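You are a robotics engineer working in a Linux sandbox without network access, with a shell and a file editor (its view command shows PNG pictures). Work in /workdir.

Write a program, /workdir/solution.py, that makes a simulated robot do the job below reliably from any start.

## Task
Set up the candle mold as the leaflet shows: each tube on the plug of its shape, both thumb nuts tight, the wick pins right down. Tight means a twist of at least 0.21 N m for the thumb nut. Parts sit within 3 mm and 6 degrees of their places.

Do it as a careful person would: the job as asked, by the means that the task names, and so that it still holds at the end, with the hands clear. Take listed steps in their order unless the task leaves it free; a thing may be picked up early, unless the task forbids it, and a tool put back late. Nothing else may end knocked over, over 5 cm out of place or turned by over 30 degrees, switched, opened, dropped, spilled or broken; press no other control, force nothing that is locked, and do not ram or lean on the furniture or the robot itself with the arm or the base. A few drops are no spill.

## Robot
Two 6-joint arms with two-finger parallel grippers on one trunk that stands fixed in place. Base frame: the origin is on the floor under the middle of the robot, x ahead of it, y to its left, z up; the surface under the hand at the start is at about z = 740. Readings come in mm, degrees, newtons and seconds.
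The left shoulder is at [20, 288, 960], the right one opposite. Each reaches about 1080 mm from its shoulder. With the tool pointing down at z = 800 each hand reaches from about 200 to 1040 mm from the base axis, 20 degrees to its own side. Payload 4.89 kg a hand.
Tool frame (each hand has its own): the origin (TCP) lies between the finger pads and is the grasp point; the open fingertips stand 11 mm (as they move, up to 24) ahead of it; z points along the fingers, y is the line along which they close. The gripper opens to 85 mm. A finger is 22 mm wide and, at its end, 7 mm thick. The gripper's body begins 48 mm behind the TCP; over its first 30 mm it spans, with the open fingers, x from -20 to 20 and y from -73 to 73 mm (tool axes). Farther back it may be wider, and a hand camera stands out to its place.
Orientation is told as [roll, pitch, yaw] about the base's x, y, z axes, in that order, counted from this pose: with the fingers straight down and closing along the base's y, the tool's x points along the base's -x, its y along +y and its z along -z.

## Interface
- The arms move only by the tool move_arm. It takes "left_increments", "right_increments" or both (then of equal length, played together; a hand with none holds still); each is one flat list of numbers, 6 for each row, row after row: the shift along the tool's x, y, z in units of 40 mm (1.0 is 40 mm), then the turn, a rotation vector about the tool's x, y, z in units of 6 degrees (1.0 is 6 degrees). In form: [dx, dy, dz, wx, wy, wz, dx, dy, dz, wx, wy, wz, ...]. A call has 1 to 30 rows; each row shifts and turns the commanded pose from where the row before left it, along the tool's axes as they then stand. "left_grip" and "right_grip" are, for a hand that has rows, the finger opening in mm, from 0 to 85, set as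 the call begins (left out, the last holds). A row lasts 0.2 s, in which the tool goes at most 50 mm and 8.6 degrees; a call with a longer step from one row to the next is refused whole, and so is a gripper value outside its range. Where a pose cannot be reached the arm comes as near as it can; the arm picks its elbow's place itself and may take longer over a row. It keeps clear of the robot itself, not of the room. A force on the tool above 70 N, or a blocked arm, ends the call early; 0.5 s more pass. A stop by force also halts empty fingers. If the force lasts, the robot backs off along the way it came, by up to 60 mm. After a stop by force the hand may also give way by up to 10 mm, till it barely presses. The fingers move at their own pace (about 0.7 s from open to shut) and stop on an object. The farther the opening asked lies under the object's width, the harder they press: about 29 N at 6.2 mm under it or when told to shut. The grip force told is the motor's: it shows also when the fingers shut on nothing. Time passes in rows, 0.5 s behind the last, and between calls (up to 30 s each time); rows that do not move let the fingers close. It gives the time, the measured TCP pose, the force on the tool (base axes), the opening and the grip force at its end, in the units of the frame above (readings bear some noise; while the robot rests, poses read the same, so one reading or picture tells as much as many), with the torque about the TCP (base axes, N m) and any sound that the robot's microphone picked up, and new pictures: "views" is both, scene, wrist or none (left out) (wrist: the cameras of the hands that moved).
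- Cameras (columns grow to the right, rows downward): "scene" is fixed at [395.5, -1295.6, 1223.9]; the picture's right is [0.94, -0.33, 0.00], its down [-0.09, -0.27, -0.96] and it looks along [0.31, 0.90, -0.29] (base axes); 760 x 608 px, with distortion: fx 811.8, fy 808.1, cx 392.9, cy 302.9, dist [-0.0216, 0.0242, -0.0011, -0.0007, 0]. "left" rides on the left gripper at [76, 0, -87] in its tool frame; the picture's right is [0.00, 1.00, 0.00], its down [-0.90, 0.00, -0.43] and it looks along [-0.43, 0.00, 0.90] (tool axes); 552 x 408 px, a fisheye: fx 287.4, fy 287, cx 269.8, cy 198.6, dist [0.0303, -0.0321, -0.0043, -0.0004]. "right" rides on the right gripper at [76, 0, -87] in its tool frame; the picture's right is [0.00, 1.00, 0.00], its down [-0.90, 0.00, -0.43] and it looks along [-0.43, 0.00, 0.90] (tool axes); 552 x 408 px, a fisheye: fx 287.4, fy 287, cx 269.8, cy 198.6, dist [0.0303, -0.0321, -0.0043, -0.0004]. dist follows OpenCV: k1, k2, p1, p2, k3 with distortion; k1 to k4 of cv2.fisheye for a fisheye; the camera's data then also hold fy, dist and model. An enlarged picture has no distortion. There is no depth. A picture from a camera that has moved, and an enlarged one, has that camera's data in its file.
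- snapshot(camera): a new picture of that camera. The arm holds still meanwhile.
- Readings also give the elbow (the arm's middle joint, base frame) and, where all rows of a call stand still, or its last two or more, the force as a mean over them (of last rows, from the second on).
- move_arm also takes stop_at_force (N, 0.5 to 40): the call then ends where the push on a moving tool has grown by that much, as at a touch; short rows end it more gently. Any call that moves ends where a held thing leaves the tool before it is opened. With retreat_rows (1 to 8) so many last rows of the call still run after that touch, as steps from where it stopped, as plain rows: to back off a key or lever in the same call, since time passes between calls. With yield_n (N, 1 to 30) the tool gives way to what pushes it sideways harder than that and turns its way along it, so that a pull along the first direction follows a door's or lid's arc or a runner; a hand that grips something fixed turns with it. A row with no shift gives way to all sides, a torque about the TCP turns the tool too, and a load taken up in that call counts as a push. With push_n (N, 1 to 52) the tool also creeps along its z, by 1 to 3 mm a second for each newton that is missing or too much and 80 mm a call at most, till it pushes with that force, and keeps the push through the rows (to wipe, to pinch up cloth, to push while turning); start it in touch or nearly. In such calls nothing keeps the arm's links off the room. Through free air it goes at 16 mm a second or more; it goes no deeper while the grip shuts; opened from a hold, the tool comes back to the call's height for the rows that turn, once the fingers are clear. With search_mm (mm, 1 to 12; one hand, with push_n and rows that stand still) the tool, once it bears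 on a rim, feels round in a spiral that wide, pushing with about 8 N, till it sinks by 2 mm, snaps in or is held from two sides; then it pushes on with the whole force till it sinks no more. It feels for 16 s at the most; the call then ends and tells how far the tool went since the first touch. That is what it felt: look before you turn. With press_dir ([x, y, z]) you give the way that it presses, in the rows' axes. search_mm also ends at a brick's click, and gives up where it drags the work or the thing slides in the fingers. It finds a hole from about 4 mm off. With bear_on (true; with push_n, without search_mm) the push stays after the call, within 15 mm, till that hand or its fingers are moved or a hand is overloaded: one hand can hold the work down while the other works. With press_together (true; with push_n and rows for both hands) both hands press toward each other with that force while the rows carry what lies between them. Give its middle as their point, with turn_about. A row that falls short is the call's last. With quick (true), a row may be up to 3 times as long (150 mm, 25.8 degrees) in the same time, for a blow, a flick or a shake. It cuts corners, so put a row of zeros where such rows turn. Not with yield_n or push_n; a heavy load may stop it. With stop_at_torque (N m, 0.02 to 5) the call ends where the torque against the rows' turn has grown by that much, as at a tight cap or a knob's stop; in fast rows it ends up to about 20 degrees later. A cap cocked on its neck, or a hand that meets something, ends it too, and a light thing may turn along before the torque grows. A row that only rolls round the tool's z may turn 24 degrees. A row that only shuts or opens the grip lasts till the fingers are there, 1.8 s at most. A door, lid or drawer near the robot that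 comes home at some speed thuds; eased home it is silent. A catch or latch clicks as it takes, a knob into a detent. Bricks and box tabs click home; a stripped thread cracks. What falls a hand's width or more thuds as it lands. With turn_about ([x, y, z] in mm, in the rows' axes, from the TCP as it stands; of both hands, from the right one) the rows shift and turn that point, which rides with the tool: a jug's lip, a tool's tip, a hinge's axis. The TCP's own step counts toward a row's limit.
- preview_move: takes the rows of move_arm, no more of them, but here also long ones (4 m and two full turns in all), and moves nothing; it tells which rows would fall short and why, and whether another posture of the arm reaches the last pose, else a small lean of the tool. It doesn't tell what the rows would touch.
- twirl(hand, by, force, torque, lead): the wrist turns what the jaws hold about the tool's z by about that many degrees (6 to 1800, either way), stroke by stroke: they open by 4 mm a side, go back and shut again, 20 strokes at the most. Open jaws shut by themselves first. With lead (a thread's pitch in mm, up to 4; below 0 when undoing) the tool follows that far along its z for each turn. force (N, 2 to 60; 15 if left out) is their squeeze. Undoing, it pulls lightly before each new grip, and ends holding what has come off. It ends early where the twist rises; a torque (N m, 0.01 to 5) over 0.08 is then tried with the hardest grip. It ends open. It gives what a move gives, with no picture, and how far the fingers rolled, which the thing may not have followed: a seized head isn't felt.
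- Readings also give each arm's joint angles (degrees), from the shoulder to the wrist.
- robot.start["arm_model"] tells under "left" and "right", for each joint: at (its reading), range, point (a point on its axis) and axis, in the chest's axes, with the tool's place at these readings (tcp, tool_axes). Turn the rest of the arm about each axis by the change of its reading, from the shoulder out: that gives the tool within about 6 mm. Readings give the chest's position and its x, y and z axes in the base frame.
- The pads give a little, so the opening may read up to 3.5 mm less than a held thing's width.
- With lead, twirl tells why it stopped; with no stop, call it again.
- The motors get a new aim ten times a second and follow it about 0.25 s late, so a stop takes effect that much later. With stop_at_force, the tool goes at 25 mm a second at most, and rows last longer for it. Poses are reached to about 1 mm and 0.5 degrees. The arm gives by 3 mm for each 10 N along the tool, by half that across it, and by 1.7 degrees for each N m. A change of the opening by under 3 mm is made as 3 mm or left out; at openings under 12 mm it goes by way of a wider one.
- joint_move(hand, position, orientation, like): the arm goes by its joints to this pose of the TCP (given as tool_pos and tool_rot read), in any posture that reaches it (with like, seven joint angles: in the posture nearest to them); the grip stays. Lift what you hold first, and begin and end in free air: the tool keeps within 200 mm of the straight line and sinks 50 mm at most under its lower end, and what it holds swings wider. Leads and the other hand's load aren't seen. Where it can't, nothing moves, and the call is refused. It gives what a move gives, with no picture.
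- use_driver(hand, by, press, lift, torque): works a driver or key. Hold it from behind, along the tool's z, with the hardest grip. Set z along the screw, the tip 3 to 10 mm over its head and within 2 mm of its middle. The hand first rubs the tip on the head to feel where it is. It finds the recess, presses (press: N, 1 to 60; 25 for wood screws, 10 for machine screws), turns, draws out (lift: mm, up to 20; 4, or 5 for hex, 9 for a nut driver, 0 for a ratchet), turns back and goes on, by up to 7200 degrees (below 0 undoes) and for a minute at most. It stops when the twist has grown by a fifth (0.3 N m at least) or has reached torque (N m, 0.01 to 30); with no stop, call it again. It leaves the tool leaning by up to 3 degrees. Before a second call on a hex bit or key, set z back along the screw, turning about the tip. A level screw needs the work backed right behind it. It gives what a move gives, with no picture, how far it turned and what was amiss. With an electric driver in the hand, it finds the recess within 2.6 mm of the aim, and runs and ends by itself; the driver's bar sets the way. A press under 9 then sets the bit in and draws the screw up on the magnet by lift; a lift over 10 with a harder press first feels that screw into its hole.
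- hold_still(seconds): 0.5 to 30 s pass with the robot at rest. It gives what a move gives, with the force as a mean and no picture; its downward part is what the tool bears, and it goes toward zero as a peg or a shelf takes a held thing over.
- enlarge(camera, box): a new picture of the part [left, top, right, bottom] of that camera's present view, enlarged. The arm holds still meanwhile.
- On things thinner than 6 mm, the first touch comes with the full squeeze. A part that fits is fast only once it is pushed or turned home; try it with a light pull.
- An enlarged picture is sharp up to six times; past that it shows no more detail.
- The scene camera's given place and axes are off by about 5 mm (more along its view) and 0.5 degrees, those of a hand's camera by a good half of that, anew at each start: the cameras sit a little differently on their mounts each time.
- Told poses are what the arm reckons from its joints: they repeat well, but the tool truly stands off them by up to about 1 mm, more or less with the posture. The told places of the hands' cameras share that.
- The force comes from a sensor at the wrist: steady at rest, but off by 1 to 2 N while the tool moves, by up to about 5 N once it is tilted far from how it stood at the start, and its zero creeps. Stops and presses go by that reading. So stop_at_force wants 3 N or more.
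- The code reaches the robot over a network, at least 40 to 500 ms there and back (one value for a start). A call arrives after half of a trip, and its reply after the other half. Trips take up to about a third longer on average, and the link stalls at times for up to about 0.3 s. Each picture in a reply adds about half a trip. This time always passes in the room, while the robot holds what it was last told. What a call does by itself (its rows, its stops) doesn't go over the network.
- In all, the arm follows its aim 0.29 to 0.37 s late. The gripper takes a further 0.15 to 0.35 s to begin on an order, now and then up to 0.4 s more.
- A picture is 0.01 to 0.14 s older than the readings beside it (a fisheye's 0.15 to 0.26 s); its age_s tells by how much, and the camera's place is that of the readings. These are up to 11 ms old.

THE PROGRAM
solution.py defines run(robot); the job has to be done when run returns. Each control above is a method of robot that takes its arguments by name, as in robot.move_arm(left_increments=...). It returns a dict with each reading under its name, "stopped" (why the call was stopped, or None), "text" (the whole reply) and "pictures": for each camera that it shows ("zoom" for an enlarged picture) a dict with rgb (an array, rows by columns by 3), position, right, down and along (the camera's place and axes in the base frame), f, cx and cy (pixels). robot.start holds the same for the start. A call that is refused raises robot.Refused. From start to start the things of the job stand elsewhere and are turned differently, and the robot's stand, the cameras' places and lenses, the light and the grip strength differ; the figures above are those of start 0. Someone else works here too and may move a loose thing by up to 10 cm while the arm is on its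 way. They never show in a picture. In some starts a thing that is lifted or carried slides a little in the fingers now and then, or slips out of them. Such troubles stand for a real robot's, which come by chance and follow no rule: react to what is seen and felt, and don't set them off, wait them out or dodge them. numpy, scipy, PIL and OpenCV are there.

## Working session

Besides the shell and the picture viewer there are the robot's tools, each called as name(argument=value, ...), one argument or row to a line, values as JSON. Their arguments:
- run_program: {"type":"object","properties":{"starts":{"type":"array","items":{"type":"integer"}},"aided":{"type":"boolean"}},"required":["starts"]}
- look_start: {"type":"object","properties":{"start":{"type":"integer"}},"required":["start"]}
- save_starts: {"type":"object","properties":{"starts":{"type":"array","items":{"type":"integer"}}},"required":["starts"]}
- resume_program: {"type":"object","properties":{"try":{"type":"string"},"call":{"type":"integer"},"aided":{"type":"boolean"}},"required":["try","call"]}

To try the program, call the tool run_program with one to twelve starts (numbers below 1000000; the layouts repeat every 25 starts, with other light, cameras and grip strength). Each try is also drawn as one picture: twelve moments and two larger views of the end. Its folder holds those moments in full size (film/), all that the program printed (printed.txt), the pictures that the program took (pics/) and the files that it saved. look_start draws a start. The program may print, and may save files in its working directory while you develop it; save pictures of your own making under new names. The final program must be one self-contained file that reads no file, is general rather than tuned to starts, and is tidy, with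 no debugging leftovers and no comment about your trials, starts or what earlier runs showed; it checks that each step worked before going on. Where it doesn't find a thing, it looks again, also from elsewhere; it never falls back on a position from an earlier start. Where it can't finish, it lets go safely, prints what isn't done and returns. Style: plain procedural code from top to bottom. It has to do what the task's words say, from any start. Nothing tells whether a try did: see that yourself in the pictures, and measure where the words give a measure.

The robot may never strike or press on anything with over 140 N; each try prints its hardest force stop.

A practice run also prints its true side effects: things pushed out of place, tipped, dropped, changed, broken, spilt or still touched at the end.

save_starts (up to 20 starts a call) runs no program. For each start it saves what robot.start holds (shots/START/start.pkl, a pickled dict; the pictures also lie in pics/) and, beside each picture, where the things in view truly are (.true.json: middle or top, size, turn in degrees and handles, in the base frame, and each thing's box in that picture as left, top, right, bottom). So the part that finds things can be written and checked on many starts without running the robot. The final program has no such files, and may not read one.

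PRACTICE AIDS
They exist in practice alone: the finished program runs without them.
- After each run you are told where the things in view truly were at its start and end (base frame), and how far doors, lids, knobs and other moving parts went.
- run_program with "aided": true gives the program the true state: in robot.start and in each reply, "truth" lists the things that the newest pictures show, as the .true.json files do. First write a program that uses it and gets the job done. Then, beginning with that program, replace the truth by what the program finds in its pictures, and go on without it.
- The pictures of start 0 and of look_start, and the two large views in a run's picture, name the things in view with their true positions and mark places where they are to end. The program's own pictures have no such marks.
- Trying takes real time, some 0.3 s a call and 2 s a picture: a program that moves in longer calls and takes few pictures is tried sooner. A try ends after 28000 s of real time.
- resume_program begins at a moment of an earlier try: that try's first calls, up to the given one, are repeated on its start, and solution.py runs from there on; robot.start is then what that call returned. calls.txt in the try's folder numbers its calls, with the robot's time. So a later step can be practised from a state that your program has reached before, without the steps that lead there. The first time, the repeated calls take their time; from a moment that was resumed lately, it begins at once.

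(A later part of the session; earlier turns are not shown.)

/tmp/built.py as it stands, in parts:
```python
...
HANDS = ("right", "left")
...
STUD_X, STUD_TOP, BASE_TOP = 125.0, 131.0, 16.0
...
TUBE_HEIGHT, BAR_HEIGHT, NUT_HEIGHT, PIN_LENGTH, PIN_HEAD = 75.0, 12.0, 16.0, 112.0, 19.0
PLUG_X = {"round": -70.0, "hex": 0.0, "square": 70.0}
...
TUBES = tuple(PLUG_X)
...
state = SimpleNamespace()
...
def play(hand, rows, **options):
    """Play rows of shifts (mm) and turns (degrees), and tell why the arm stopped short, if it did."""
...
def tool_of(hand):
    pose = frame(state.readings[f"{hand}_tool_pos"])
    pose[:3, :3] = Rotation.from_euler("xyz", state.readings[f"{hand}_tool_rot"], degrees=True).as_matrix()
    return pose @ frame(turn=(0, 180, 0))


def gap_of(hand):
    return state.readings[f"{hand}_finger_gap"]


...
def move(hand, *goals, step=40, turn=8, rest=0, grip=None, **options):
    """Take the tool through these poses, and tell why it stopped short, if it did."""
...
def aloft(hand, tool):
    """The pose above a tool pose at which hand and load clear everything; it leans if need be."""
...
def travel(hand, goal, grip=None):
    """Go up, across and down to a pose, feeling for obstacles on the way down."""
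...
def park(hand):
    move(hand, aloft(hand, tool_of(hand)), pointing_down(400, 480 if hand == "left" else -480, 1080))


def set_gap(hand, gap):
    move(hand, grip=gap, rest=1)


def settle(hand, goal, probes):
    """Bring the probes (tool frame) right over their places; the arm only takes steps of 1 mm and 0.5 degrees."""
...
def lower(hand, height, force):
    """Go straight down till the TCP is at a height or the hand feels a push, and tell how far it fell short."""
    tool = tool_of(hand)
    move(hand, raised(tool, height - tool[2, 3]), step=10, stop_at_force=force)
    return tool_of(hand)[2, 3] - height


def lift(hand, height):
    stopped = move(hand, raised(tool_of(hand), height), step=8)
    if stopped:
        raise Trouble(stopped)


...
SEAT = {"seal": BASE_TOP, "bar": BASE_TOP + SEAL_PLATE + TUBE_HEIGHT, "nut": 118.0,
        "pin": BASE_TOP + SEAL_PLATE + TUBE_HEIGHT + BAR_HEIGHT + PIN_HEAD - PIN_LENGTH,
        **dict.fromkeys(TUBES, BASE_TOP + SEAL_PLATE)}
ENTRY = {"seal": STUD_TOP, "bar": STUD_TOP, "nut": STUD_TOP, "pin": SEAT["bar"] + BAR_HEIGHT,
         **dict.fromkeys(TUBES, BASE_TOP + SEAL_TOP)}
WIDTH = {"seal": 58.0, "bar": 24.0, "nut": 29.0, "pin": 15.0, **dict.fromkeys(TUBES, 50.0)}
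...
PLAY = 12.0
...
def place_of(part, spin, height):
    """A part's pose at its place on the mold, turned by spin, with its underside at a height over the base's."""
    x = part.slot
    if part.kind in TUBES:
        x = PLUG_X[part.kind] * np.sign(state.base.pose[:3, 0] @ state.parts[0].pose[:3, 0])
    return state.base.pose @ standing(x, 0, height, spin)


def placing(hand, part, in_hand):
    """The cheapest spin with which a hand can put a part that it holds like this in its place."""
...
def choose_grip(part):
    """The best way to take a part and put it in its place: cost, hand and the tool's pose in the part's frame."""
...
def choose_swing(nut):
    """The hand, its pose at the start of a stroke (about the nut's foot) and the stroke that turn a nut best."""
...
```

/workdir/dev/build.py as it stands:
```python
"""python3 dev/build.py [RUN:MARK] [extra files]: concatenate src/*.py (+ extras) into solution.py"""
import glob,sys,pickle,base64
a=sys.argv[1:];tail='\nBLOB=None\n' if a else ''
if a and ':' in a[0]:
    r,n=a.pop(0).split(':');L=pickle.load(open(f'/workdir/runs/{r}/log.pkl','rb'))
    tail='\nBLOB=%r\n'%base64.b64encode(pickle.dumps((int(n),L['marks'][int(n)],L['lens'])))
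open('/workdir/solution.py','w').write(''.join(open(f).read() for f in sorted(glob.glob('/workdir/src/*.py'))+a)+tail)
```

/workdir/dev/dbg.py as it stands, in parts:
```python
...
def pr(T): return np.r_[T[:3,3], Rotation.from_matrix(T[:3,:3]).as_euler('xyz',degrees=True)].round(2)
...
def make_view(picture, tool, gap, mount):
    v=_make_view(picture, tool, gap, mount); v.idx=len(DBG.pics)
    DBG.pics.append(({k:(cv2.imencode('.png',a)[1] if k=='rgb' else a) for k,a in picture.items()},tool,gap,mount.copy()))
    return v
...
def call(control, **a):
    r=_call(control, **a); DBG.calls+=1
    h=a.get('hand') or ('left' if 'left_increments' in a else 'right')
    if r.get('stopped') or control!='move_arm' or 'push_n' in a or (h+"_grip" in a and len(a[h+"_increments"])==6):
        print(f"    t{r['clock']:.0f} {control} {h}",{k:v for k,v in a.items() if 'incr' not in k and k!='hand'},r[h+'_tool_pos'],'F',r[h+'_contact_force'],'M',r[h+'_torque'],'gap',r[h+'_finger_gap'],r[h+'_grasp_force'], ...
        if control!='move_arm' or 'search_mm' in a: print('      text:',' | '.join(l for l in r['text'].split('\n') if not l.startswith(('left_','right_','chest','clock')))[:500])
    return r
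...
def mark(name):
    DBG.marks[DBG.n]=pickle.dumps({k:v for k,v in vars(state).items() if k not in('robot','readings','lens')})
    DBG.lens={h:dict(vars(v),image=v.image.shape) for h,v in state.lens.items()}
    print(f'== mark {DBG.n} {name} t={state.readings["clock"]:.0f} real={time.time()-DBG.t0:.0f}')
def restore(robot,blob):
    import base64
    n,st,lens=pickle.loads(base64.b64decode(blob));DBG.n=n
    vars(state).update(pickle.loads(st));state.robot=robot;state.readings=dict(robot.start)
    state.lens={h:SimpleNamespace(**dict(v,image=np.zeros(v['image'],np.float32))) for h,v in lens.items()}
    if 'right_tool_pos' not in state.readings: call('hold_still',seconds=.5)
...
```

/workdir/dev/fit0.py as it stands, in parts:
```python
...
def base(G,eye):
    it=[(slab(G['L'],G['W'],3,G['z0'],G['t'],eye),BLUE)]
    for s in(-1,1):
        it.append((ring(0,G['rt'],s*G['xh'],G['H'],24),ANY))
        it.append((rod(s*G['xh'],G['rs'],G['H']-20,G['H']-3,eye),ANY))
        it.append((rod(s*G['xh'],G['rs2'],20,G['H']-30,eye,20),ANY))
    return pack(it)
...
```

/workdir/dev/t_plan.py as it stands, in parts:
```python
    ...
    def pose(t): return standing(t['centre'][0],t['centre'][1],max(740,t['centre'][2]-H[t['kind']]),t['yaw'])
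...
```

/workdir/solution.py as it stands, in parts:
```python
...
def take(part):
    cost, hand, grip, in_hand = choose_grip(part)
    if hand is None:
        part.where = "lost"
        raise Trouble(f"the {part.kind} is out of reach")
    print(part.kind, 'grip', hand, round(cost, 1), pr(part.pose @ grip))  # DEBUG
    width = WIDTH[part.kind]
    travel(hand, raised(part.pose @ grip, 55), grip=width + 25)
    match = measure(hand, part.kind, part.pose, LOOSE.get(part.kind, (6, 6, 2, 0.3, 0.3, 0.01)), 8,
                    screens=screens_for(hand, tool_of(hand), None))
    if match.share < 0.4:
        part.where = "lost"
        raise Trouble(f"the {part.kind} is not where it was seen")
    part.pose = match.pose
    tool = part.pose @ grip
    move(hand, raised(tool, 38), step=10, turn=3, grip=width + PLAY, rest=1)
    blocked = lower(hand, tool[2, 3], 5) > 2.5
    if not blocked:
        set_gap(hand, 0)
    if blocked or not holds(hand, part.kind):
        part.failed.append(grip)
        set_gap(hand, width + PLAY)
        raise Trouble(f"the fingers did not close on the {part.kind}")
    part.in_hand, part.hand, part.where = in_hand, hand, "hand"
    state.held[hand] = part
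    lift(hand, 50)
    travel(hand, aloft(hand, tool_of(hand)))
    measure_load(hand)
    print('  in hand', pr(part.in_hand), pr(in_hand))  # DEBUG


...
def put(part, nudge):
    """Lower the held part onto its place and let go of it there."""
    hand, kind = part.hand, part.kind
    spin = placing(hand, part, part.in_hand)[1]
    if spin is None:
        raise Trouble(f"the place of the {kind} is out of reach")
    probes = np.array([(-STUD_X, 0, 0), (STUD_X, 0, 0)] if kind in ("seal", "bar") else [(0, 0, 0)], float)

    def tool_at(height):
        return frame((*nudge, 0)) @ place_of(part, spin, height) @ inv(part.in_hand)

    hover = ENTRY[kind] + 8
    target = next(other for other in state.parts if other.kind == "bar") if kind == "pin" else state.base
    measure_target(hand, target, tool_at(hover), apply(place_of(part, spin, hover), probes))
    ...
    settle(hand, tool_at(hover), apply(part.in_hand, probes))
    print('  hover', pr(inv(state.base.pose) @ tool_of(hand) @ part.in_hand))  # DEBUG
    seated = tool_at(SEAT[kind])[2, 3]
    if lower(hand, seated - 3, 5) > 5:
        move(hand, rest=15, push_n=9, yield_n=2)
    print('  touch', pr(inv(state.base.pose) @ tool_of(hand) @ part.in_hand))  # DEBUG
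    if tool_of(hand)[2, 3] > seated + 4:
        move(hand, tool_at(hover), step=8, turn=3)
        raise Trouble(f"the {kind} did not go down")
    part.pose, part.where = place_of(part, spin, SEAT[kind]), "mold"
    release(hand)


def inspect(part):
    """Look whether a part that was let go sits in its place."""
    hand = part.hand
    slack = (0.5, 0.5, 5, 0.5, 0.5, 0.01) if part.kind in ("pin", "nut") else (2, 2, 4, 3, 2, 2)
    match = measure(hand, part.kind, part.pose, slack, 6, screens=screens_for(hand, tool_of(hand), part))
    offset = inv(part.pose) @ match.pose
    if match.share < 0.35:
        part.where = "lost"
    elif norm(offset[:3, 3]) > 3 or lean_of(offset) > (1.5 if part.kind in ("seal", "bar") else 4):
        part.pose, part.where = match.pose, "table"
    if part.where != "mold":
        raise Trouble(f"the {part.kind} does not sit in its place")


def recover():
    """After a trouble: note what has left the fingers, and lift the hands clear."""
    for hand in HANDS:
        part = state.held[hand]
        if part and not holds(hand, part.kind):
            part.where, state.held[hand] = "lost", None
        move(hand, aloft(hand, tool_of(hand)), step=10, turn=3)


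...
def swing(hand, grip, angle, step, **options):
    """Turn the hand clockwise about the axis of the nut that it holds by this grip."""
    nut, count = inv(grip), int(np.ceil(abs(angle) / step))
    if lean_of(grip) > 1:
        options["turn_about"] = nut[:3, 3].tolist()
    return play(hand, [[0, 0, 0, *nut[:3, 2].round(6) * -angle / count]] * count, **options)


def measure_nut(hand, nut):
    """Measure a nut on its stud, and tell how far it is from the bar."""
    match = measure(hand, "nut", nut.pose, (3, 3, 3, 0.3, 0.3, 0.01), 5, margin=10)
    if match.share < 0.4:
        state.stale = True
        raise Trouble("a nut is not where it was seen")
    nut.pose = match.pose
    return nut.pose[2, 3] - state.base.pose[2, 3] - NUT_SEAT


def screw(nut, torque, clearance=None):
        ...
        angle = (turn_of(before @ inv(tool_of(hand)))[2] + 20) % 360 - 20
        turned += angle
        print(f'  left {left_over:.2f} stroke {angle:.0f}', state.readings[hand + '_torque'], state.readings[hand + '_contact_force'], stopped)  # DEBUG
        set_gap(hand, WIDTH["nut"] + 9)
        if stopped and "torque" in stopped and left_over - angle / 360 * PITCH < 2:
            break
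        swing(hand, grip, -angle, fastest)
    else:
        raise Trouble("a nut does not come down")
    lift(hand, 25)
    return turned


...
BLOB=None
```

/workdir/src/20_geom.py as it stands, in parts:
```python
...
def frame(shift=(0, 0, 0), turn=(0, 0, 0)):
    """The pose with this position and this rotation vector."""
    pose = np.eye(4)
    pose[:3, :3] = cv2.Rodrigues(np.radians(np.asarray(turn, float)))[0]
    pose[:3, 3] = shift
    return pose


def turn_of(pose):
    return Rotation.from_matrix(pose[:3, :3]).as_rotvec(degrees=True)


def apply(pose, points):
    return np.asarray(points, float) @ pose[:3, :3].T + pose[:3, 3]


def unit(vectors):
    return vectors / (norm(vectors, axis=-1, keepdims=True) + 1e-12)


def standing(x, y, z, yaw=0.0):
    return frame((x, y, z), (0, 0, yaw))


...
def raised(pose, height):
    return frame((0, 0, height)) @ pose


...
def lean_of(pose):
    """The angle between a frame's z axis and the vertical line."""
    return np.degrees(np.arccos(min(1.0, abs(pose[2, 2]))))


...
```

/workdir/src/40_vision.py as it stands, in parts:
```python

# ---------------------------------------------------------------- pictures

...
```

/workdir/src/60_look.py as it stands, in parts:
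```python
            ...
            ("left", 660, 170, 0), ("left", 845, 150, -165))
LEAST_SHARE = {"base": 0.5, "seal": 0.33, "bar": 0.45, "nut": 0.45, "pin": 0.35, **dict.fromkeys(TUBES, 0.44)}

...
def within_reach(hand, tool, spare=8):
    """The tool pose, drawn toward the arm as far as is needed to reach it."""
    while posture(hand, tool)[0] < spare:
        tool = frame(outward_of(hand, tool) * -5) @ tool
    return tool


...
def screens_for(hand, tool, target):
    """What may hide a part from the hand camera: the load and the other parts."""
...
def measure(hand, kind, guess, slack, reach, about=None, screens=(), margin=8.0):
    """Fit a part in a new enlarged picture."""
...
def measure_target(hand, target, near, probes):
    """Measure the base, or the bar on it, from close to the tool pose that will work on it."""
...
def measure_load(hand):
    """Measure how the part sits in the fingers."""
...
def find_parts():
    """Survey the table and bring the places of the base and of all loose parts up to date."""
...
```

```bash
cd /workdir && sed -i 's/"base": 0.5,/"base": 0.45,/' src/60_look.py && cat > src/80_job.py <<'EOF'


# ---------------------------------------------------------------- taking parts and putting them in place

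LOOSE = {"seal": (6, 6, 5, 4, 2, 2), "bar": (8, 6, 5, 2, 2, 2), "hex": (6, 6, 2, 0.3, 0.3, 4),
         "square": (6, 6, 2, 0.3, 0.3, 4), "pin": (6, 6, 2, 1, 1, 0.01)}
NUDGES = ((0, 0), (1.0, 0), (-1.0, 0), (0, 1.0), (0, -1.0), (1.2, 1.2), (-1.2, -1.2), (1.2, -1.2), (-1.2, 1.2))


def holds(hand, kind):
    squeezing = state.readings[f"{hand}_grasp_force"] > 1.5
    return squeezing and abs(gap_of(hand) - WIDTH[kind]) < (9 if kind == "seal" else 3.5)


def take(part):
    _, hand, grip = choose_grip(part)
    if hand is None:
        part.where = "lost"
        raise Trouble(f"the {part.kind} is out of reach")
    width = WIDTH[part.kind]
    travel(hand, raised(part.pose @ grip, 55), grip=width + 25)
    match = measure(hand, part.kind, part.pose, LOOSE.get(part.kind, (6, 6, 1.5, 0.3, 0.3, 0.01)), 8,
                    screens=screens_for(hand, tool_of(hand), None))
    if match.share < 0.4:
        part.where = "lost"
        raise Trouble(f"the {part.kind} is not where it was seen")
    part.pose = match.pose
    tool = part.pose @ grip
    move(hand, raised(tool, 38), step=10, turn=3, grip=width + PLAY, rest=1)
    blocked = lower(hand, tool[2, 3], 5) > 2.5
    if not blocked:
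        # The rubber seal would be squashed out of shape by the full squeeze.
        set_gap(hand, width - 7 if part.kind == "seal" else 0)
    if blocked or not holds(hand, part.kind):
        part.failed.append(grip)
        set_gap(hand, width + PLAY)
        raise Trouble(f"the fingers did not close on the {part.kind}")
    part.in_hand, part.hand, part.where = inv(grip), hand, "hand"
    state.held[hand] = part
    lift(hand, 50)
    travel(hand, aloft(hand, tool_of(hand)))
    measure_load(hand)


def release(hand):
    part, state.held[hand] = state.held[hand], None
    set_gap(hand, WIDTH[part.kind] + PLAY)
    lift(hand, 40)


def feed_down(hand, height):
    """Lower the load till the TCP is at a height; where it catches, lift it a little and try right beside."""
    least = np.inf
    while True:
        short = lower(hand, height - 3, 5) - 3
        if not holds(hand, state.held[hand].kind):
            raise Trouble("the load left the fingers")
        if short < 4.5:
            return True
        if short < least - 4:
            least, caught, nudges = short, tool_of(hand), iter(NUDGES)
        nudge = next(nudges, None)
        if nudge is None:
            return False
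        move(hand, frame((*nudge, 3)) @ caught)


def put(part):
    """Lower the held part onto its place and let go of it there."""
    hand, kind = part.hand, part.kind
    spin = placing(hand, part, part.in_hand)[1]
    if spin is None:
        raise Trouble(f"the place of the {kind} is out of reach")
    probes = np.array([(-STUD_X, 0, 0), (STUD_X, 0, 0)] if kind in ("seal", "bar") else [(0, 0, 0)], float)

    def tool_at(height):
        return place_of(part, spin, height) @ inv(part.in_hand)

    hover = ENTRY[kind] + 8
    target = next(other for other in state.parts if other.kind == "bar") if kind == "pin" else state.base
    measure_target(hand, target, tool_at(hover), apply(place_of(part, spin, hover), probes))
    # A pin's point is only seen well beside the dark bar.
    aside = unit(tool_at(hover)[:3, 0] * (-1, -1, 0)) * (28 if kind == "pin" else 0)
    travel(hand, within_reach(hand, frame(aside) @ tool_at(hover), 3))
    measure_load(hand)
    settle(hand, tool_at(hover), apply(part.in_hand, probes))
    if not feed_down(hand, tool_at(SEAT[kind])[2, 3]):
        move(hand, tool_at(hover), step=8, turn=3)
        raise Trouble(f"the {kind} did not go down")
    part.pose, part.where = place_of(part, spin, SEAT[kind]), "mold"
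    release(hand)


def inspect(part):
    """Look whether a part that was let go sits in its place."""
    hand = part.hand
    slack = (1, 1, 5, 0.5, 0.5, 0.01) if part.kind in ("pin", "nut") else (2, 2, 4, 3, 2, 2)
    match = measure(hand, part.kind, part.pose, slack, 6, screens=screens_for(hand, tool_of(hand), part))
    offset = inv(part.pose) @ match.pose
    if match.share < 0.35:
        part.where = "lost"
    elif norm(offset[:3, 3]) > 3 or lean_of(offset) > (1.5 if part.kind in ("seal", "bar") else 4):
        part.pose, part.where = match.pose, "table"
    if part.where != "mold":
        raise Trouble(f"the {part.kind} does not sit in its place")


def recover():
    """After a trouble: note what has left the fingers, and lift the hands clear."""
    for hand in HANDS:
        part = state.held[hand]
        if part and not holds(hand, part.kind):
            part.where, state.held[hand] = "lost", None
        if not state.held[hand] and state.readings[f"{hand}_grasp_force"] > 1.5:
            set_gap(hand, min(85, gap_of(hand) + PLAY))
        move(hand, aloft(hand, tool_of(hand)), step=10, turn=3)


def persist(step, *arguments):
    """Do a step; after a trouble get clear, look again where need be, and try anew."""
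    for attempts_left in reversed(range(8)):
        try:
            if state.stale:
                find_parts()
            return step(*arguments)
        except Trouble:
            if not attempts_left:
                raise
            recover()


def install(part):
    if part.where == "lost":
        find_parts()
    if part.where == "lost":
        raise Trouble(f"a {part.kind} is not to be seen")
    if part.where == "table":
        take(part)
    put(part)
    inspect(part)


# ---------------------------------------------------------------- the thumb nuts

PITCH, NUT_SEAT = 1.25, SEAT["bar"] + BAR_HEIGHT
SNUG, TIGHT = 0.12, 0.28


def swing(hand, grip, angle, step, **options):
    """Turn the hand clockwise about the axis of the nut that it holds by this grip."""
    nut, count = inv(grip), int(np.ceil(abs(angle) / step))
    if lean_of(grip) > 1:
        options["turn_about"], step = nut[:3, 3].tolist(), min(step, 8)
        count = int(np.ceil(abs(angle) / step))
    before = tool_of(hand)
    stopped = play(hand, [[0, 0, 0, *nut[:3, 2].round(6) * -angle / count]] * count, **options)
    if stopped and "torque" not in stopped:
        raise Trouble(stopped)
    return (turn_of(before @ inv(tool_of(hand)))[2] + 20) % 360 - 20, bool(stopped)


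def twist_on(hand, nut):
    """The wrist's torque reading about a nut's axis."""
    lever = (tool_of(hand)[:3, 3] - nut.pose[:3, 3]) / 1000
    return state.readings[f"{hand}_torque"][2] + np.cross(lever, state.readings[f"{hand}_contact_force"])[2]


def measure_nut(hand, nut):
    """Measure a nut on its stud, and tell how far it is from the bar."""
    match = measure(hand, "nut", nut.pose, (3, 3, 3, 0.3, 0.3, 0.01), 5, margin=10)
    if match.share < 0.4:
        state.stale = True
        raise Trouble("a nut is not where it was seen")
    nut.pose = match.pose
    return nut.pose[2, 3] - state.base.pose[2, 3] - NUT_SEAT


def approach_nut(nut):
    hand, grip, stroke = choose_swing(nut)
    travel(hand, aloft(hand, standing(*nut.pose[:3, 3]) @ grip), grip=WIDTH["nut"] + PLAY)
    return hand, grip, stroke


def grasp_nut(hand, grip, nut):
    """Close the fingers on a nut, and tell the torque reading from just before."""
    start = standing(*nut.pose[:3, 3]) @ grip
    if tool_of(hand)[2, 3] > start[2, 3] + 8:
        move(hand, raised(start, 22), step=10, turn=3)
    settle(hand, start, inv(grip)[None, :3, 3])
    idle = twist_on(hand, nut)
    set_gap(hand, 0)
    if not holds(hand, "nut"):
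        raise Trouble("the fingers did not close on a nut")
    return idle


def run_down(nut, clearance):
    """Screw a nut down till it is that near the bar, or snug on it."""
    hand, grip, stroke = approach_nut(nut)
    for _ in range(int(3000 / stroke) + 4):
        left_over = measure_nut(hand, nut)
        if clearance and left_over < clearance + 0.4:
            return lift(hand, 25)
        grasp_nut(hand, grip, nut)
        angle = min(stroke, (left_over - clearance) / PITCH * 360) if clearance else stroke
        angle, resisted = swing(hand, grip, angle, 24, yield_n=3, stop_at_torque=SNUG)
        set_gap(hand, WIDTH["nut"] + 9)
        if resisted and left_over - angle / 360 * PITCH < 2:
            return lift(hand, 25)
        swing(hand, grip, -angle, 24)
    raise Trouble("a nut does not come down")


def tighten(nut):
    """Turn a nut on in short steps till it holds against the full twist, and tell how far that was."""
    hand, grip, stroke = approach_nut(nut)
    turned = 0.0
    while turned < 1100:
        measure_nut(hand, nut)
        idle, angle, twist = grasp_nut(hand, grip, nut), 0.0, 0.0
        while twist < TIGHT:
            step = np.clip((TIGHT - twist) * 250, 12, 48) if angle else 12
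            if angle + step > stroke + 5:
                break
            swing(hand, grip, step, 16, yield_n=3)
            angle, twist = angle + step, twist_on(hand, nut) - idle
        turned += angle
        set_gap(hand, WIDTH["nut"] + 9)
        if twist >= TIGHT:
            lift(hand, 25)
            return turned
        swing(hand, grip, -angle, 24)
    raise Trouble("a nut does not get tight")


def clamp(first, second):
    """Tighten the nuts by turns, so that the bar stays level, till neither one gives any more."""
    persist(run_down, first, 2)
    persist(run_down, second, 0)
    persist(tighten, first)
    for nut in (second, first, second, first):
        if persist(tighten, nut) < 30:
            return
    raise Trouble("the nuts do not stay tight")


# ---------------------------------------------------------------- the job

def begin(robot):
    state.robot, state.readings = robot, dict(robot.start)
    state.mount = {hand: np.eye(4) for hand in HANDS}
    state.held = dict.fromkeys(HANDS)
    state.lens = {hand: make_view(robot.start["pictures"][hand], tool_of(hand), 85, np.eye(4)) for hand in HANDS}
    state.calibrated, state.surveys, state.stale = set(), 0, True
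    state.base = SimpleNamespace(kind="base", order=0, where="mold", pose=np.eye(4))
    places = [("seal", 0), *((tube, 0) for tube in TUBES), ("bar", 0), ("nut", -STUD_X), ("nut", STUD_X),
              *(("pin", x) for x in PLUG_X.values())]
    state.parts = [SimpleNamespace(kind=kind, order=order, slot=slot, where="lost", pose=np.eye(4), failed=[])
                   for order, (kind, slot) in enumerate(places, 1)]
EOF
cat >> dev/dbg.py <<'EOF'
class Trouble(Trouble):
    def __init__(s,t): print(f'  TROUBLE t{state.readings["clock"]:.0f}',t[:120]); super().__init__(t)
def _wrap(name,after=None,before=None):
    f=globals()[name]
    def g(*a,**k):
        if before: before(*a)
        r=f(*a,**k)
        if after: after(r,*a)
        return r
    globals()[name]=g
def _rel(h): return pr(inv(state.base.pose)@tool_of(h)@state.held[h].in_hand)
_wrap('choose_grip',lambda r,p:print(p.kind,'grip',r[1],round(r[0],1),pr(p.pose@r[2]) if r[1] else ''))
_wrap('measure_load',lambda r,h:print('  in hand',pr(state.held[h].in_hand),'gap',gap_of(h),state.readings[h+'_grasp_force']))
_wrap('feed_down',lambda r,h,z:print('  touch',r,_rel(h)),lambda h,z:print('  hover',_rel(h)))
_wrap('measure_nut',lambda r,h,n:print(f'  left {r:.2f}'))
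_wrap('swing',lambda r,h,g,a,s:a>0 and print(f'  swing {a:.0f} -> {r[0]:.0f} {r[1]}',state.readings[h+'_torque'],state.readings[h+'_contact_force']))
_wrap('grasp_nut',lambda r,h,g,n:print(f'  idle {r:.2f} now {twist_on(h,n):.2f}'))
_wrap('tighten',lambda r,n:print(f'  TIGHTENED {n.slot} {r:.0f}'))
_wrap('find_parts',lambda r:print('  found',' '.join(f'{p.kind}:{p.where}' for p in state.parts if p.where!='mold')))
EOF
cat > dev/e1.py <<'EOF'
@guarded
def run(robot):
    if BLOB: restore(robot,BLOB)
    else: begin(robot)
    nuts=[p for p in state.parts if p.kind=='nut']
    for part in state.parts:
        if part.kind=='pin' and not getattr(state,'tight',0):
            mark('clamp');clamp(*nuts);state.tight=1
        if part.where=='mold': continue
        mark(part.kind)
        persist(install,part)
    mark('end')
    for h in HANDS: park(h)
    print('ALL DONE')
EOF
cat > dev/e2.py <<'EOF'
@guarded
def run(robot):
    restore(robot,BLOB)
    nuts=[p for p in state.parts if p.kind=='nut']
    clamp(*nuts);mark('tight')
    for nut in nuts:
        hand,grip,stroke=approach_nut(nut);measure_nut(hand,nut);idle=grasp_nut(hand,grip,nut)
        for i in range(4):
            play(hand,[[0,0,0,0,0,1.0]]+[[0]*6]*3);print('check',pr(tool_of(hand))[5],twist_on(hand,nut)-idle)
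        set_gap(hand,38)
        r=call('twirl',hand=hand,by=90,force=30,torque=0.24,lead=1.25);print(r['text'][:400])
        lift(hand,25)
EOF
python3 dev/build.py 020_start0:204 dev/dbg.py dev/e2.py
```

```text
(no output)
```

resume_program(
  try="020_start0",
  call=204,
)

```text
start 0: the program ran to its end; ended at 715 s after 158 calls; force stops 0; side effects: none; picture: runs/021_start0/film.png
truly, at the start (base frame, mm): mold base middle [763.0, -26.0, 805.0], turned -79.0 degrees; mold seal middle [802.0, -381.0, 762.0], turned -4.0 degrees; round mold tube middle [939.0, 239.0, 777.0], turned -18.0 degrees; hexagonal mold tube middle [778.0, 198.0, 777.0], turned -79.0 degrees; square mold tube middle [944.0, 67.0, 777.0], turned 3.0 degrees; clamp bar middle [826.0, -479.0, 760.0], turned 174.0 degrees; wick pin middle [903.0, -157.0, 802.0], turned -67.0 degrees; wick pin middle [921.0, -206.0, 802.0], turned -67.0 degrees; wick pin middle [942.0, -250.0, 802.0], turned -67.0 degrees; thumb nut middle [705.0, -246.0, 748.0], turned -55.0 degrees; thumb nut middle [802.0, -221.0, 748.0], turned -92.0 degrees; parts rest middle [800.0, -413.0, 747.0], turned -4.0 degrees
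truly, at the end (base frame, mm): mold base middle [763.0, -27.0, 805.0], turned -79.0 degrees; mold seal middle [763.0, -27.0, 764.0], turned 101.0 degrees; round mold tube middle [775.0, -95.0, 801.0], turned -53.0 degrees; hexagonal mold tube middle [763.0, -27.0, 801.0], turned -139.0 degrees; square mold tube middle [750.0, 42.0, 801.0], turned -79.0 degrees; clamp bar middle [763.0, -27.0, 845.0], turned -79.0 degrees; wick pin middle [903.0, -157.0, 802.0], turned -67.0 degrees; wick pin middle [921.0, -206.0, 802.0], turned -67.0 degrees; wick pin middle [942.0, -250.0, 802.0], turned -67.0 degrees; thumb nut middle [786.0, -149.0, 859.0], turned -149.0 degrees; thumb nut middle [739.0, 96.0, 859.0], turned 82.0 degrees; pin block middle [923.0, -205.0, 758.0], turned -67.0 degrees; parts rest middle [800.0, -414.0, 747.0], turned -5.0 degrees; mold leaflet middle [1104.0, 113.0, 873.0], turned -89.0 degrees; round pillar candle middle [1155.0, -370.0, 775.0], turned -130.0 degrees
  -0.01 -0.  ]
  left 0.32
    t660 move_arm right {'right_grip': 0.0} [740.9, 96.4, 880.1] F [1.2, 2.2, 0.4] M [0.01, 0.09, 0.04] gap 29.6 28.2 
  idle 0.01 now 0.04
check -2.5 0.15002078390613532
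check -3.3 0.1698342552524677
check -4.3 0.16990905180101815
check -5.3 0.18004783374866506
    t668 move_arm right {'right_grip': 38.0} [740.9, 96.3, 880.0] F [0.7, 0.2, 0.4] M [-0.02, 0.11, 0.0] gap 38.9 0.2 
    t681 twirl right {'by': 90, 'force': 30, 'torque': 0.24, 'lead': 1.25} [741.0, 96.2, 880.0] F [0.5, -0.4, 0.6] M [0.05, 0.05, 0.0] gap 44.3 0.1 the twist at the wrist rose to the torque asked for
      text: fingers rolled: 0.0 | strokes: 2 | stopped: the twist at the wrist rose to the torque asked for
clock: 681.3
left_tool_pos: [399.1, 478.4, 1081.1]
left_tool_rot: [0.3, 0.0, 0.2]
left_contact_force: [1.8, 1.1, 0.1]
left_mean force: [1.65, 1.02, 0.27]
left_torque: [-0.16, 0.26, 0.01]
left_finger_gap: 62.4
left_grasp_force: 0.0
left_joint angles: [-32.5, -24.2, 0.0, 117.8, 93.8, 90.2, -32.3]
left_elbow: [-83.1, 320.0, 1348.1]
right_tool_pos: [741.0, 96.2, 880.0]
right_tool_rot: [0.0, 0.1, 172.1
    fit#36 nut pics[18] share 0.73 n 68 [ 787.12 -149.46  851.75   -0.07   -0.1    10.59] d [-0.36  0.07 -0.03  0.02 -0.01 -0.  ]
    fit#37 nut pics[18] share 0.73 n 68 [ 787.13 -149.47  851.77   -0.08   -0.09   10.59] d [-0.34  0.06 -0.01  0.   -0.01 -0.  ]
  left 0.13
    t692 move_arm right {'right_grip': 0.0} [786.8, -149.6, 879.5] F [0.6, -0.4, 0.7] M [0.08, 0.02, 0.04] gap 29.6 28.3 
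  idle 0.01 now 0.04
check -20.4 0.10028491757143664
check -21.3 0.030292095384133008
check -22.3 0.050258984418885495
check -23.3 -0.029641971463315854
    t700 move_arm right {'right_grip': 38.0} [786.8, -149.7, 879.5] F [0.3, -0.1, 0.7] M [0.01, 0.04, 0.01] gap 38.9 0.0 
    t713 twirl right {'by': 90, 'force': 30, 'torque': 0.24, 'lead': 1.25} [786.8, -149.8, 879.6] F [1.0, -0.5, 0.8] M [0.09, 0.13, -0.01] gap 44.3 0.1 the twist at the wrist rose to the torque asked for
      text: fingers rolled: 0.0 | strokes: 2 | stopped: the twist at the wrist rose to the torque asked for
clock: 712.9
left_tool_pos: [399.1, 478.4, 1081.1]
left_tool_rot: [0.3, 0.0, 0.2]
left_contact_force: [1.2, 1.2, 0.5]
left_mean force: [1.19, 1.19, 0.51]
left_torque: [-0.17, 0.18, 0.01]
left_finger_gap: 62.4
left_grasp_force: 0.0
left_joint angles: [-32.5, -24.2, 0.0, 117.8, 93.8, 90.2, -32.3]
left_elbow: [-83.1, 320.0, 1348.1]
right_tool_pos: [786.8, -149.8, 879.6]
right_tool_rot: [-0.1, 0.0, 15
```

```bash
cd /workdir && grep -E "left |swing|idle|TIGHT|TROUBLE|check" runs/021_start0/printed.txt | cut -c1-100 | tail -n +30 | head -70
```

```text
  idle -0.00 now -0.01
  swing 300 -> 300 False [0.01, -0.03, 0.03] [5.5, 1.8, 0.0]
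  left 2.22
  idle -0.00 now -0.00
  swing 300 -> 300 False [0.03, 0.02, 0.02] [2.6, 1.6, 0.5]
  left 1.35
  idle -0.00 now -0.00
  swing 300 -> 300 False [0.01, -0.01, 0.02] [2.7, 1.7, 0.3]
  left 0.33
  idle -0.00 now 0.01
  swing 300 -> 160 True [0.04, 0.08, -0.21] [0.6, 0.0, 0.5]
  left 1.89
  idle 0.00 now -0.00
  swing 12 -> 12 False [0.0, 0.05, 0.06] [0.2, -0.8, 0.3]
  swing 48 -> 48 False [0.09, -0.01, 0.1] [-2.7, -4.6, 0.2]
  swing 45 -> 46 False [-0.02, 0.09, 0.09] [-2.6, -3.8, 0.2]
  swing 47 -> 47 False [0.02, 0.07, 0.07] [-3.1, 0.1, 0.8]
  swing 48 -> 48 False [0.03, 0.13, 0.08] [-0.6, 2.9, 0.4]
  swing 48 -> 48 False [0.21, -0.07, 0.1] [0.6, 4.8, 0.8]
  swing 47 -> 47 False [0.05, 0.02, 0.12] [5.2, 2.0, 0.1]
  left 1.12
  idle 0.00 now 0.01
  swing 12 -> 12 False [0.18, 0.06, 0.1] [0.2, -1.2, 0.5]
  swing 45 -> 45 False [0.07, 0.05, 0.13] [0.1, -0.9, -0.1]
  swing 37 -> 37 False [-0.04, 0.03, 0.15] [-3.2, 0.0, -0.1]
  swing 33 -> 33 False [0.06, 0.12, 0.18] [-2.5, -0.3, 0.3]
  swing 25 -> 25 False [0.01, 0.14, 0.2] [-2.4, 0.3, 0.3]
  swing 20 -> 20 False [0.09, 0.26, 0.2] [-1.7, -0.1, 0.1]
  swing 20 -> 20 False [0.02, 0.07, 0.25] [-2.6, 0.5, 0.3]
  swing 12 -> 12 False [0.09, 0.11, 0.27] [-2.8, 0.0, 1.1]
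  swing 12 -> 12 False [0.04, 0.01, 0.26] [-3.1, 0.1, 0.0]
  swing 12 -> 12 False [0.02, 0.17, 0.24] [1.0, 3.6, 0.7]
  swing 12 -> 12 False [0.13, 0.29, 0.3] [0.7, 3.2, -0.2]
  TIGHTENED -125.0 535
  left 0.13
  idle 0.01 now -0.08
  swing 12 -> 12 False [0.03, 0.09, 0.38] [1.0, -1.2, 0.5]
  TIGHTENED 125.0 12
  left 0.32
  idle 0.01 now 0.04
check -2.5 0.15002078390613532
check -3.3 0.1698342552524677
check -4.3 0.16990905180101815
check -5.3 0.18004783374866506
  left 0.13
  idle 0.01 now 0.04
check -20.4 0.10028491757143664
check -21.3 0.030292095384133008
check -22.3 0.050258984418885495
check -23.3 -0.029641971463315854
```

```bash
cd /workdir && python3 - <<'EOF'
s=open('src/80_job.py').read()
a=s.index('def tighten(nut):');b=s.index('def clamp(')
s=s[:a]+'''def tighten(nut):
    """Turn a nut on in short steps till it holds against the full twist, and tell how far that was.

    A weak grip may slip first; then it will do that the nut stays tight enough over a third of a turn.
    """
    hand, grip, stroke = approach_nut(nut)
    turned, turned_tight = 0.0, 0.0
    while turned < 1200:
        measure_nut(hand, nut)
        idle, angle, step, done = grasp_nut(hand, grip, nut), 0.0, 14.0, False
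        while not done and angle + step < stroke + 5:
            swing(hand, grip, step, 16, yield_n=3)
            twist = twist_on(hand, nut) - idle
            angle, turned_tight = angle + step, turned_tight + step * (twist > TIGHT_ENOUGH)
            done, step = twist > TIGHT or turned_tight > 120, np.clip((TIGHT - twist) * 300, 14, 48)
        turned += angle
        set_gap(hand, WIDTH["nut"] + 9)
        if done:
            lift(hand, 25)
            return turned
        swing(hand, grip, -angle, 24)
    raise Trouble("a nut does not get tight")


'''+s[b:]
s=s.replace("SNUG, TIGHT = 0.12, 0.28","SNUG, TIGHT_ENOUGH, TIGHT = 0.12, 0.25, 0.32").replace("persist(tighten, nut) < 30","persist(tighten, nut) < 60")
s=s.replace('''    nut, count = inv(grip), int(np.ceil(abs(angle) / step))
    if lean_of(grip) > 1:
        options["turn_about"], step = nut[:3, 3].tolist(), min(step, 8)
        count = int(np.ceil(abs(angle) / step))
    before = tool_of(hand)
''','''    nut, before = inv(grip), tool_of(hand)
    if lean_of(grip) > 1:
        options["turn_about"], step = nut[:3, 3].tolist(), min(step, 8)
    count = int(np.ceil(abs(angle) / step))
''')
open('src/80_job.py','w').write(s)
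EOF
python3 dev/build.py dev/dbg.py dev/e1.py
```

```text
(no output)
```

run_program(
  starts=[29,34,40,45,48,33,26,35,42,47,37,27],
)

```text
start 29: the program ran to its end; ended at 794 s after 393 calls; force stops 0; side effects: none; picture: runs/022_start29/film.png
truly, at the start (base frame, mm): mold base middle [743.0, -44.0, 805.0], turned -178.0 degrees; mold seal middle [805.0, -359.0, 759.0], turned -13.0 degrees; round mold tube middle [882.0, 203.0, 777.0], turned -90.0 degrees; hexagonal mold tube middle [756.0, 241.0, 777.0], turned -9.0 degrees; square mold tube middle [796.0, 125.0, 777.0], turned -156.0 degrees; clamp bar middle [799.0, -455.0, 760.0], turned -175.0 degrees; wick pin middle [910.0, -161.0, 802.0], turned -87.0 degrees; wick pin middle [910.0, -212.0, 802.0], turned -88.0 degrees; wick pin middle [914.0, -260.0, 802.0], turned -88.0 degrees; thumb nut middle [811.0, -317.0, 748.0], turned -100.0 degrees; thumb nut middle [721.0, -148.0, 748.0], turned -92.0 degrees; parts rest middle [884.0, -451.0, 747.0], turned -10.0 degrees; pin block middle [912.0, -212.0, 758.0], turned -88.0 degrees
truly, at the end (base frame, mm): mold base middle [743.0, -44.0, 805.0], turned -178.0 degrees; mold seal middle [743.0, -44.0, 764.0], turned 2.0 degrees; round mold tube middle [673.0, -46.0, 801.0], turned -117.0 degrees; hexagonal mold tube middle [743.0, -44.0, 801.0], turned 2.0 degrees; square mold tube middle [813.0, -41.0, 801.0], turned -177.0 degrees; clamp bar middle [743.0, -44.0, 845.0], turned -178.0 degrees; wick pin middle [742.0, -44.0, 814.0], turned -85.0 degrees; wick pin middle [812.0, -41.0, 814.0], turned -70.0 degrees; wick pin middle [673.0, -47.0, 814.0], turned -52.0 degrees; thumb nut middle [618.0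, -49.0, 859.0], turned -75.0 degrees; thumb nut middle [868.0, -39.0, 859.0], turned -149.0 degrees
, 0.03, -0.01] gap 14.3 30.0 stopped in row 11 (right hand): the force on the tool changed by as much as was asked; the commanded pose now 
  touch True [-0.54 -0.47 18.08 -0.01 -0.04  0.08]
    t750 move_arm right {'right_grip': 27.0} [740.7, -44.6, 878.0] F [0.2, -0.1, 0.1] M [0.03, 0.04, 0.0] gap 27.7 0.1 
    fit#244 pin pics[79] share 0.56 n 54 [741.75 -43.86 758.04   0.04  -0.11   2.22] d [-0.4  -0.13  0.03  0.04 -0.11 -0.  ]
    fit#245 pin pics[79] share 0.54 n 52 [741.94 -43.79 757.67   0.03  -0.07   2.22] d [-0.2  -0.07 -0.34  0.03 -0.07 -0.  ]
== mark 372 pin t=752 real=1619
pin grip right 2.8 [ 908.29 -211.89  865.86 -179.97    0.02 -180.  ]
    fit#246 pin pics[80] share 0.76 n 73 [ 908.82 -212.12  745.37   -0.21   -0.12    0.  ] d [ 0.48 -0.15 -0.29 -0.17 -0.1   0.  ]
    fit#247 pin pics[80] share 0.76 n 73 [ 908.67 -212.1   745.47   -0.2    -0.07    0.  ] d [ 0.33 -0.14 -0.2  -0.16 -0.04  0.  ]
    t762 move_arm right {'right_grip': 0.0} [908.3, -211.5, 865.5] F [0.3, 0.0, 0.5] M [0.02, 0.05, 0.0] gap 14.8 29.7 
    fit#248 whole pin pics[81] share 0.89 n 46 [ 917.27 -209.95  888.91    0.71   -4.31    0.09] d [ 1.   -0.36 -0.24 -0.29 -0.51  0.  ]
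    fit#249 whole pin pics[81] share 0.89 n 45 [ 917.24 -209.94  888.99    0.73   -4.32    0.09] d [ 0.97 -0.36 -0.15 -0.27 -0.52  0.  ]
  in hand [ -1.    -0.36 120.44 179.71   0.51 180.  ] gap 14.8 29.6
    fit#250 bar over mold pics[82] share 0.80 n 70 [742.07 -43.94 838.97   0.     0.     2.24] d [-0.08 -0.22 -0.03  0.    0.    0.03]
    fit#251 bar over mold pics[82] share 0.80 n 70 [742.07 -43.95 838.99   0.     0.     2.24] d [-0.09 -0.23 -0.01  0.    0.    0.03]
    fit#252 whole pin pics[83] share 0.66 n 34 [838.76 -32.99 858.66   0.04  -0.23  17.3 ] d [ 0.41 -0.01 -0.    0.03 -0.13 -0.  ]
    fit#253 whole pin pics[83] share 0.66 n 34 [838.74 -33.   858.7    0.03  -0.24  17.3 ] d [ 0.39 -0.02  0.03  0.02 -0.13 -0.  ]
  in hand [ -1.38  -0.38 120.4  179.73   0.64 180.  ] gap 14.8 29.7
  hover [ 70.04   0.31 118.91   0.03  -0.24  15.06]
  touch True [70.87  0.24 17.21 -0.17 -0.34 15.06]
    t786 move_arm right {'right_grip': 27.0} [812.2, -41.1, 877.6] F [-0.1, 0.1, 0.2] M [0.0, -0.01, 0.0] gap 26.3 0.0 
    fit#254 pin pics[84] share 0.56 n 54 [811.69 -41.25 758.36  -0.04  -0.06  17.24] d [-0.33  0.05  0.37 -0.04 -0.06  0.  ]
    fit#255 pin pics[84] share 0.55 n 53 [811.84 -41.19 758.09  -0.03  -0.05  17.24] d [-0.16  0.07  0.1  -0.03 -0.05  0.  ]
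== mark 391 end t=787 real=1701
ALL DONE

start 34: the program ran to its end; ended at 353 s after 141 calls; force stops 0; side effects: mould rou is still touched; picture: runs/022_start34/film.png
truly, at the start (base frame, mm): mold base middle [696.0, -105.0, 805.0], turned -16.0 degrees; mold seal middle [991.0, -417.0, 748.0], turned 91.0 degrees; round mold tube middle [827.0, 288.0, 777.0], turned -155.0 degrees; hexagonal mold tube middle [909.0, 50.0, 777.0], turned -95.0 degrees; square mold tube middle [913.0, 158.0, 777.0], turned -63.0 degrees; clamp bar middle [625.0, -382.0, 746.0], turned -107.0 degrees; wick pin middle [921.0, -177.0, 802.0], turned -92.0 degrees; wick pin middle [917.0, -228.0, 802.0], turned -92.0 degrees; wick pin middle [917.0, -277.0, 802.0], turned -92.0 degrees; thumb nut middle [744.0, -295.0, 748.0], turned 29.0 degrees; thumb nut middle [856.0, -250.0, 748.0], turned 16.0 degrees
truly, at the end (base frame, mm): mold base middle [696.0, -105.0, 805.0], turned -16.0 degrees; mold seal middle [695.0, -105.0, 764.0], turned 165.0 degrees; round mold tube middle [763.0, -124.0, 802.0], turned 172.0 degrees; hexagonal mold tube middle [909.0, 50.0, 777.0], turned -95.0 degrees; square mold tube middle [913.0, 158.0, 777.0], turned -63.0 degrees; clamp bar middle [625.0, -382.0, 746.0], turned -107.0 degrees; wick pin middle [921.0, -177.0, 802.0], turned -92.0 degrees; wick pin middle [917.0, -228.0, 802.0], turned -92.0 degrees; wick pin middle [917.0, -277.0, 802.0], turned -92.0 degrees; thumb nut middle [744.0, -295.0, 748.0], turned 29.0 degrees; thumb nut middle [856.0, -250.0, 748.0], turned 16.0 degrees; pin block middle [918.0, -229.0, 758.0], turned -92.0 degrees; mold leaflet middle [1071.0, 57.0, 873.0], turned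 -93.0 degrees; parts rest middle [850.0, -455.0, 747.0], turned 0.0 degrees
.3  -0.03  0.05 -0.    0.02]
    fit#245 base pics[38] share 0.60 n 86 [ 694.75 -103.61  740.      0.02   -0.    -15.55] d [-0.07 -0.29 -0.    0.02 -0.    0.01]
    t324 move_arm left {'stop_at_force': 8} [762.9, -123.5, 852.1] F [-0.4, 1.0, 0.7] M [-0.12, -0.02, 0.03] gap 49.1 36.8 stopped in row 13 (left hand): the force on the tool changed by as much as was asked; the commanded pose now l
  TROUBLE t324 stopped in row 13 (left hand): the force on the tool changed by as much as was asked; the commanded pose now lies on the
    fit#246 base pics[39] share 0.59 n 84 [ 694.74 -103.38  739.98    0.04   -0.01  -15.52] d [-0.11  0.24 -0.02  0.04 -0.01  0.03]
    fit#247 base pics[39] share 0.59 n 84 [ 694.72 -103.37  739.99    0.01   -0.    -15.53] d [-0.12  0.23 -0.01  0.01 -0.    0.01]
    t339 move_arm left {'stop_at_force': 8} [762.5, -123.8, 852.1] F [-0.4, 0.3, 0.4] M [-0.01, -0.13, 0.02] gap 49.1 36.5 stopped in row 13 (left hand): the force on the tool changed by as much as was asked; the commanded pose now l
  TROUBLE t339 stopped in row 13 (left hand): the force on the tool changed by as much as was asked; the commanded pose now lies on the
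    fit#248 base pics[40] share 0.59 n 85 [ 694.88 -103.33  739.97    0.06    0.01  -15.54] d [ 0.13  0.09 -0.03  0.06  0.01 -0.03]
    fit#249 base pics[40] share 0.59 n 84 [ 694.85 -103.3   740.      0.02    0.    -15.55] d [ 0.09  0.1  -0.    0.02  0.   -0.03]
    t353 move_arm left {'stop_at_force': 8} [762.9, -123.7, 851.9] F [-0.4, 0.9, -0.5] M [-0.12, -0.1, 0.02] gap 49.1 36.8 stopped in row 13 (left hand): the force on the tool changed by as much as was asked; the commanded pose now l
  TROUBLE t353 stopped in row 13 (left hand): the force on the tool changed by as much as was asked; the commanded pose now lies on the
))
         ~^^^^^^^^^^^^^^^^^
  File "solution.py", line 1300, in run
    persist(install,part)
    ~~~~~~~^^^^^^^^^^^^^^
  File "solution.py", line 1084, in persist
    return step(*arguments)
  File "solution.py", line 1098, in install
    put(part)
    ~~~^^^^^^
  File "solution.py", line 1043, in put
    travel(hand, within_reach(hand, frame(aside) @ tool_at(hover), 3))
    ~~~~~~^^^^^^^^^^^^^^^^^^^^^^^^^^^^^^^^^^^^^^^^^^^^^^^^^^^^^^^^^^^^
  File "solution.py", line 603, in travel
    raise Trouble(stopped)
<run_path>.Trouble: stopped in row 13 (left hand): the force on the tool changed by as much as was asked; the commanded pose now lies on the row's line, as far along as the tool got

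start 40: the program ran to its end; ended at 971 s after 551 calls; force stops 0; side effects: none; picture: runs/022_start40/film.png
truly, at the start (base frame, mm): mold base middle [799.0, -15.0, 805.0], turned -6.0 degrees; mold seal middle [924.0, -380.0, 762.0], turned -6.0 degrees; round mold tube middle [805.0, 234.0, 777.0], turned -96.0 degrees; hexagonal mold tube middle [724.0, 149.0, 777.0], turned -71.0 degrees; square mold tube middle [884.0, 127.0, 777.0], turned -166.0 degrees; clamp bar middle [812.0, -493.0, 746.0], turned 14.0 degrees; wick pin middle [931.0, -160.0, 802.0], turned -109.0 degrees; wick pin middle [913.0, -208.0, 802.0], turned -109.0 degrees; wick pin middle [899.0, -255.0, 802.0], turned -109.0 degrees; thumb nut middle [706.0, -197.0, 748.0], turned 143.0 degrees; thumb nut middle [785.0, -168.0, 748.0], turned 6.0 degrees; parts rest middle [873.0, -403.0, 747.0], turned 2.0 degrees; pin block middle [914.0, -209.0, 758.0], turned -109.0 degrees
truly, at the end (base frame, mm): mold base middle [799.0, -17.0, 805.0], turned -6.0 degrees; mold seal middle [799.0, -17.0, 764.0], turned -6.0 degrees; round mold tube middle [729.0, -9.0, 801.0], turned -116.0 degrees; hexagonal mold tube middle [799.0, -16.0, 801.0], turned -66.0 degrees; square mold tube middle [868.0, -25.0, 801.0], turned 174.0 degrees; clamp bar middle [800.0, -17.0, 845.0], turned -7.0 degrees; wick pin middle [800.0, -16.0, 814.0], turned -101.0 degrees; wick pin middle [868.0, -25.0, 814.0], turned -85.0 degrees; wick pin middle [730.0, -10.0, 814.0], turned -85.0 degrees; thumb nut middle [923.0, -31.0, 859.0], turned 51.0 degrees; thumb nut middle [675.0, -3.0, 859.0], turned 29.0 degrees
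.1, 0.3, -0.5] M [-0.03, -0.05, 0.03] gap 27.5 0.0 
    fit#279 pin pics[97] share 0.45 n 43 [800.44 -16.51 758.81  -0.16   0.12   8.52] d [ 0.26  0.37  0.79 -0.15  0.12 -0.  ]
    fit#280 pin pics[97] share 0.44 n 43 [800.32 -16.59 759.19  -0.15   0.05   8.52] d [ 0.12  0.32  1.17 -0.14  0.05 -0.  ]
== mark 531 pin t=936 real=1967
pin grip right 5.6 [ 909.94 -207.42  866.83 -179.94    8.   -179.99]
    fit#281 pin pics[98] share 0.70 n 67 [ 913.38 -208.43  745.99   -0.67    0.03   -0.  ] d [ 1.02 -0.89  0.37 -0.61  0.03 -0.  ]
    fit#282 pin pics[98] share 0.69 n 66 [ 913.41 -208.35  745.85   -0.61    0.06   -0.  ] d [ 1.04 -0.81  0.23 -0.55  0.06 -0.  ]
    t945 move_arm right {'right_grip': 0.0} [911.1, -206.2, 867.3] F [-0.1, 0.9, -0.1] M [-0.15, -0.03, 0.01] gap 14.7 30.1 
    fit#283 whole pin pics[99] share 0.90 n 46 [ 913.93 -209.27  887.09   -0.96   -0.76    0.08] d [ 1.1   0.14 -1.1   0.03 -0.76  0.01]
    fit#284 whole pin pics[99] share 0.90 n 46 [ 913.81 -209.26  887.32   -0.96   -0.79    0.08] d [ 0.98  0.14 -0.88  0.03 -0.79  0.01]
  in hand [  13.54    0.14  121.62 -179.97   -7.24  179.99] gap 14.7 29.4
    fit#285 bar over mold pics[100] share 0.91 n 83 [800.2  -16.64 838.97  -0.     0.    -6.51] d [-0.07  0.27 -0.03 -0.    0.   -0.03]
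    fit#286 bar over mold pics[100] share 0.91 n 83 [800.2  -16.65 838.99  -0.     0.    -6.51] d [-0.07  0.26 -0.01 -0.    0.   -0.03]
    fit#287 whole pin pics[101] share 0.76 n 39 [882.23 -20.58 858.88  -0.15  -0.09  23.48] d [ 0.53 -0.38  0.24 -0.08 -0.12 -0.02]
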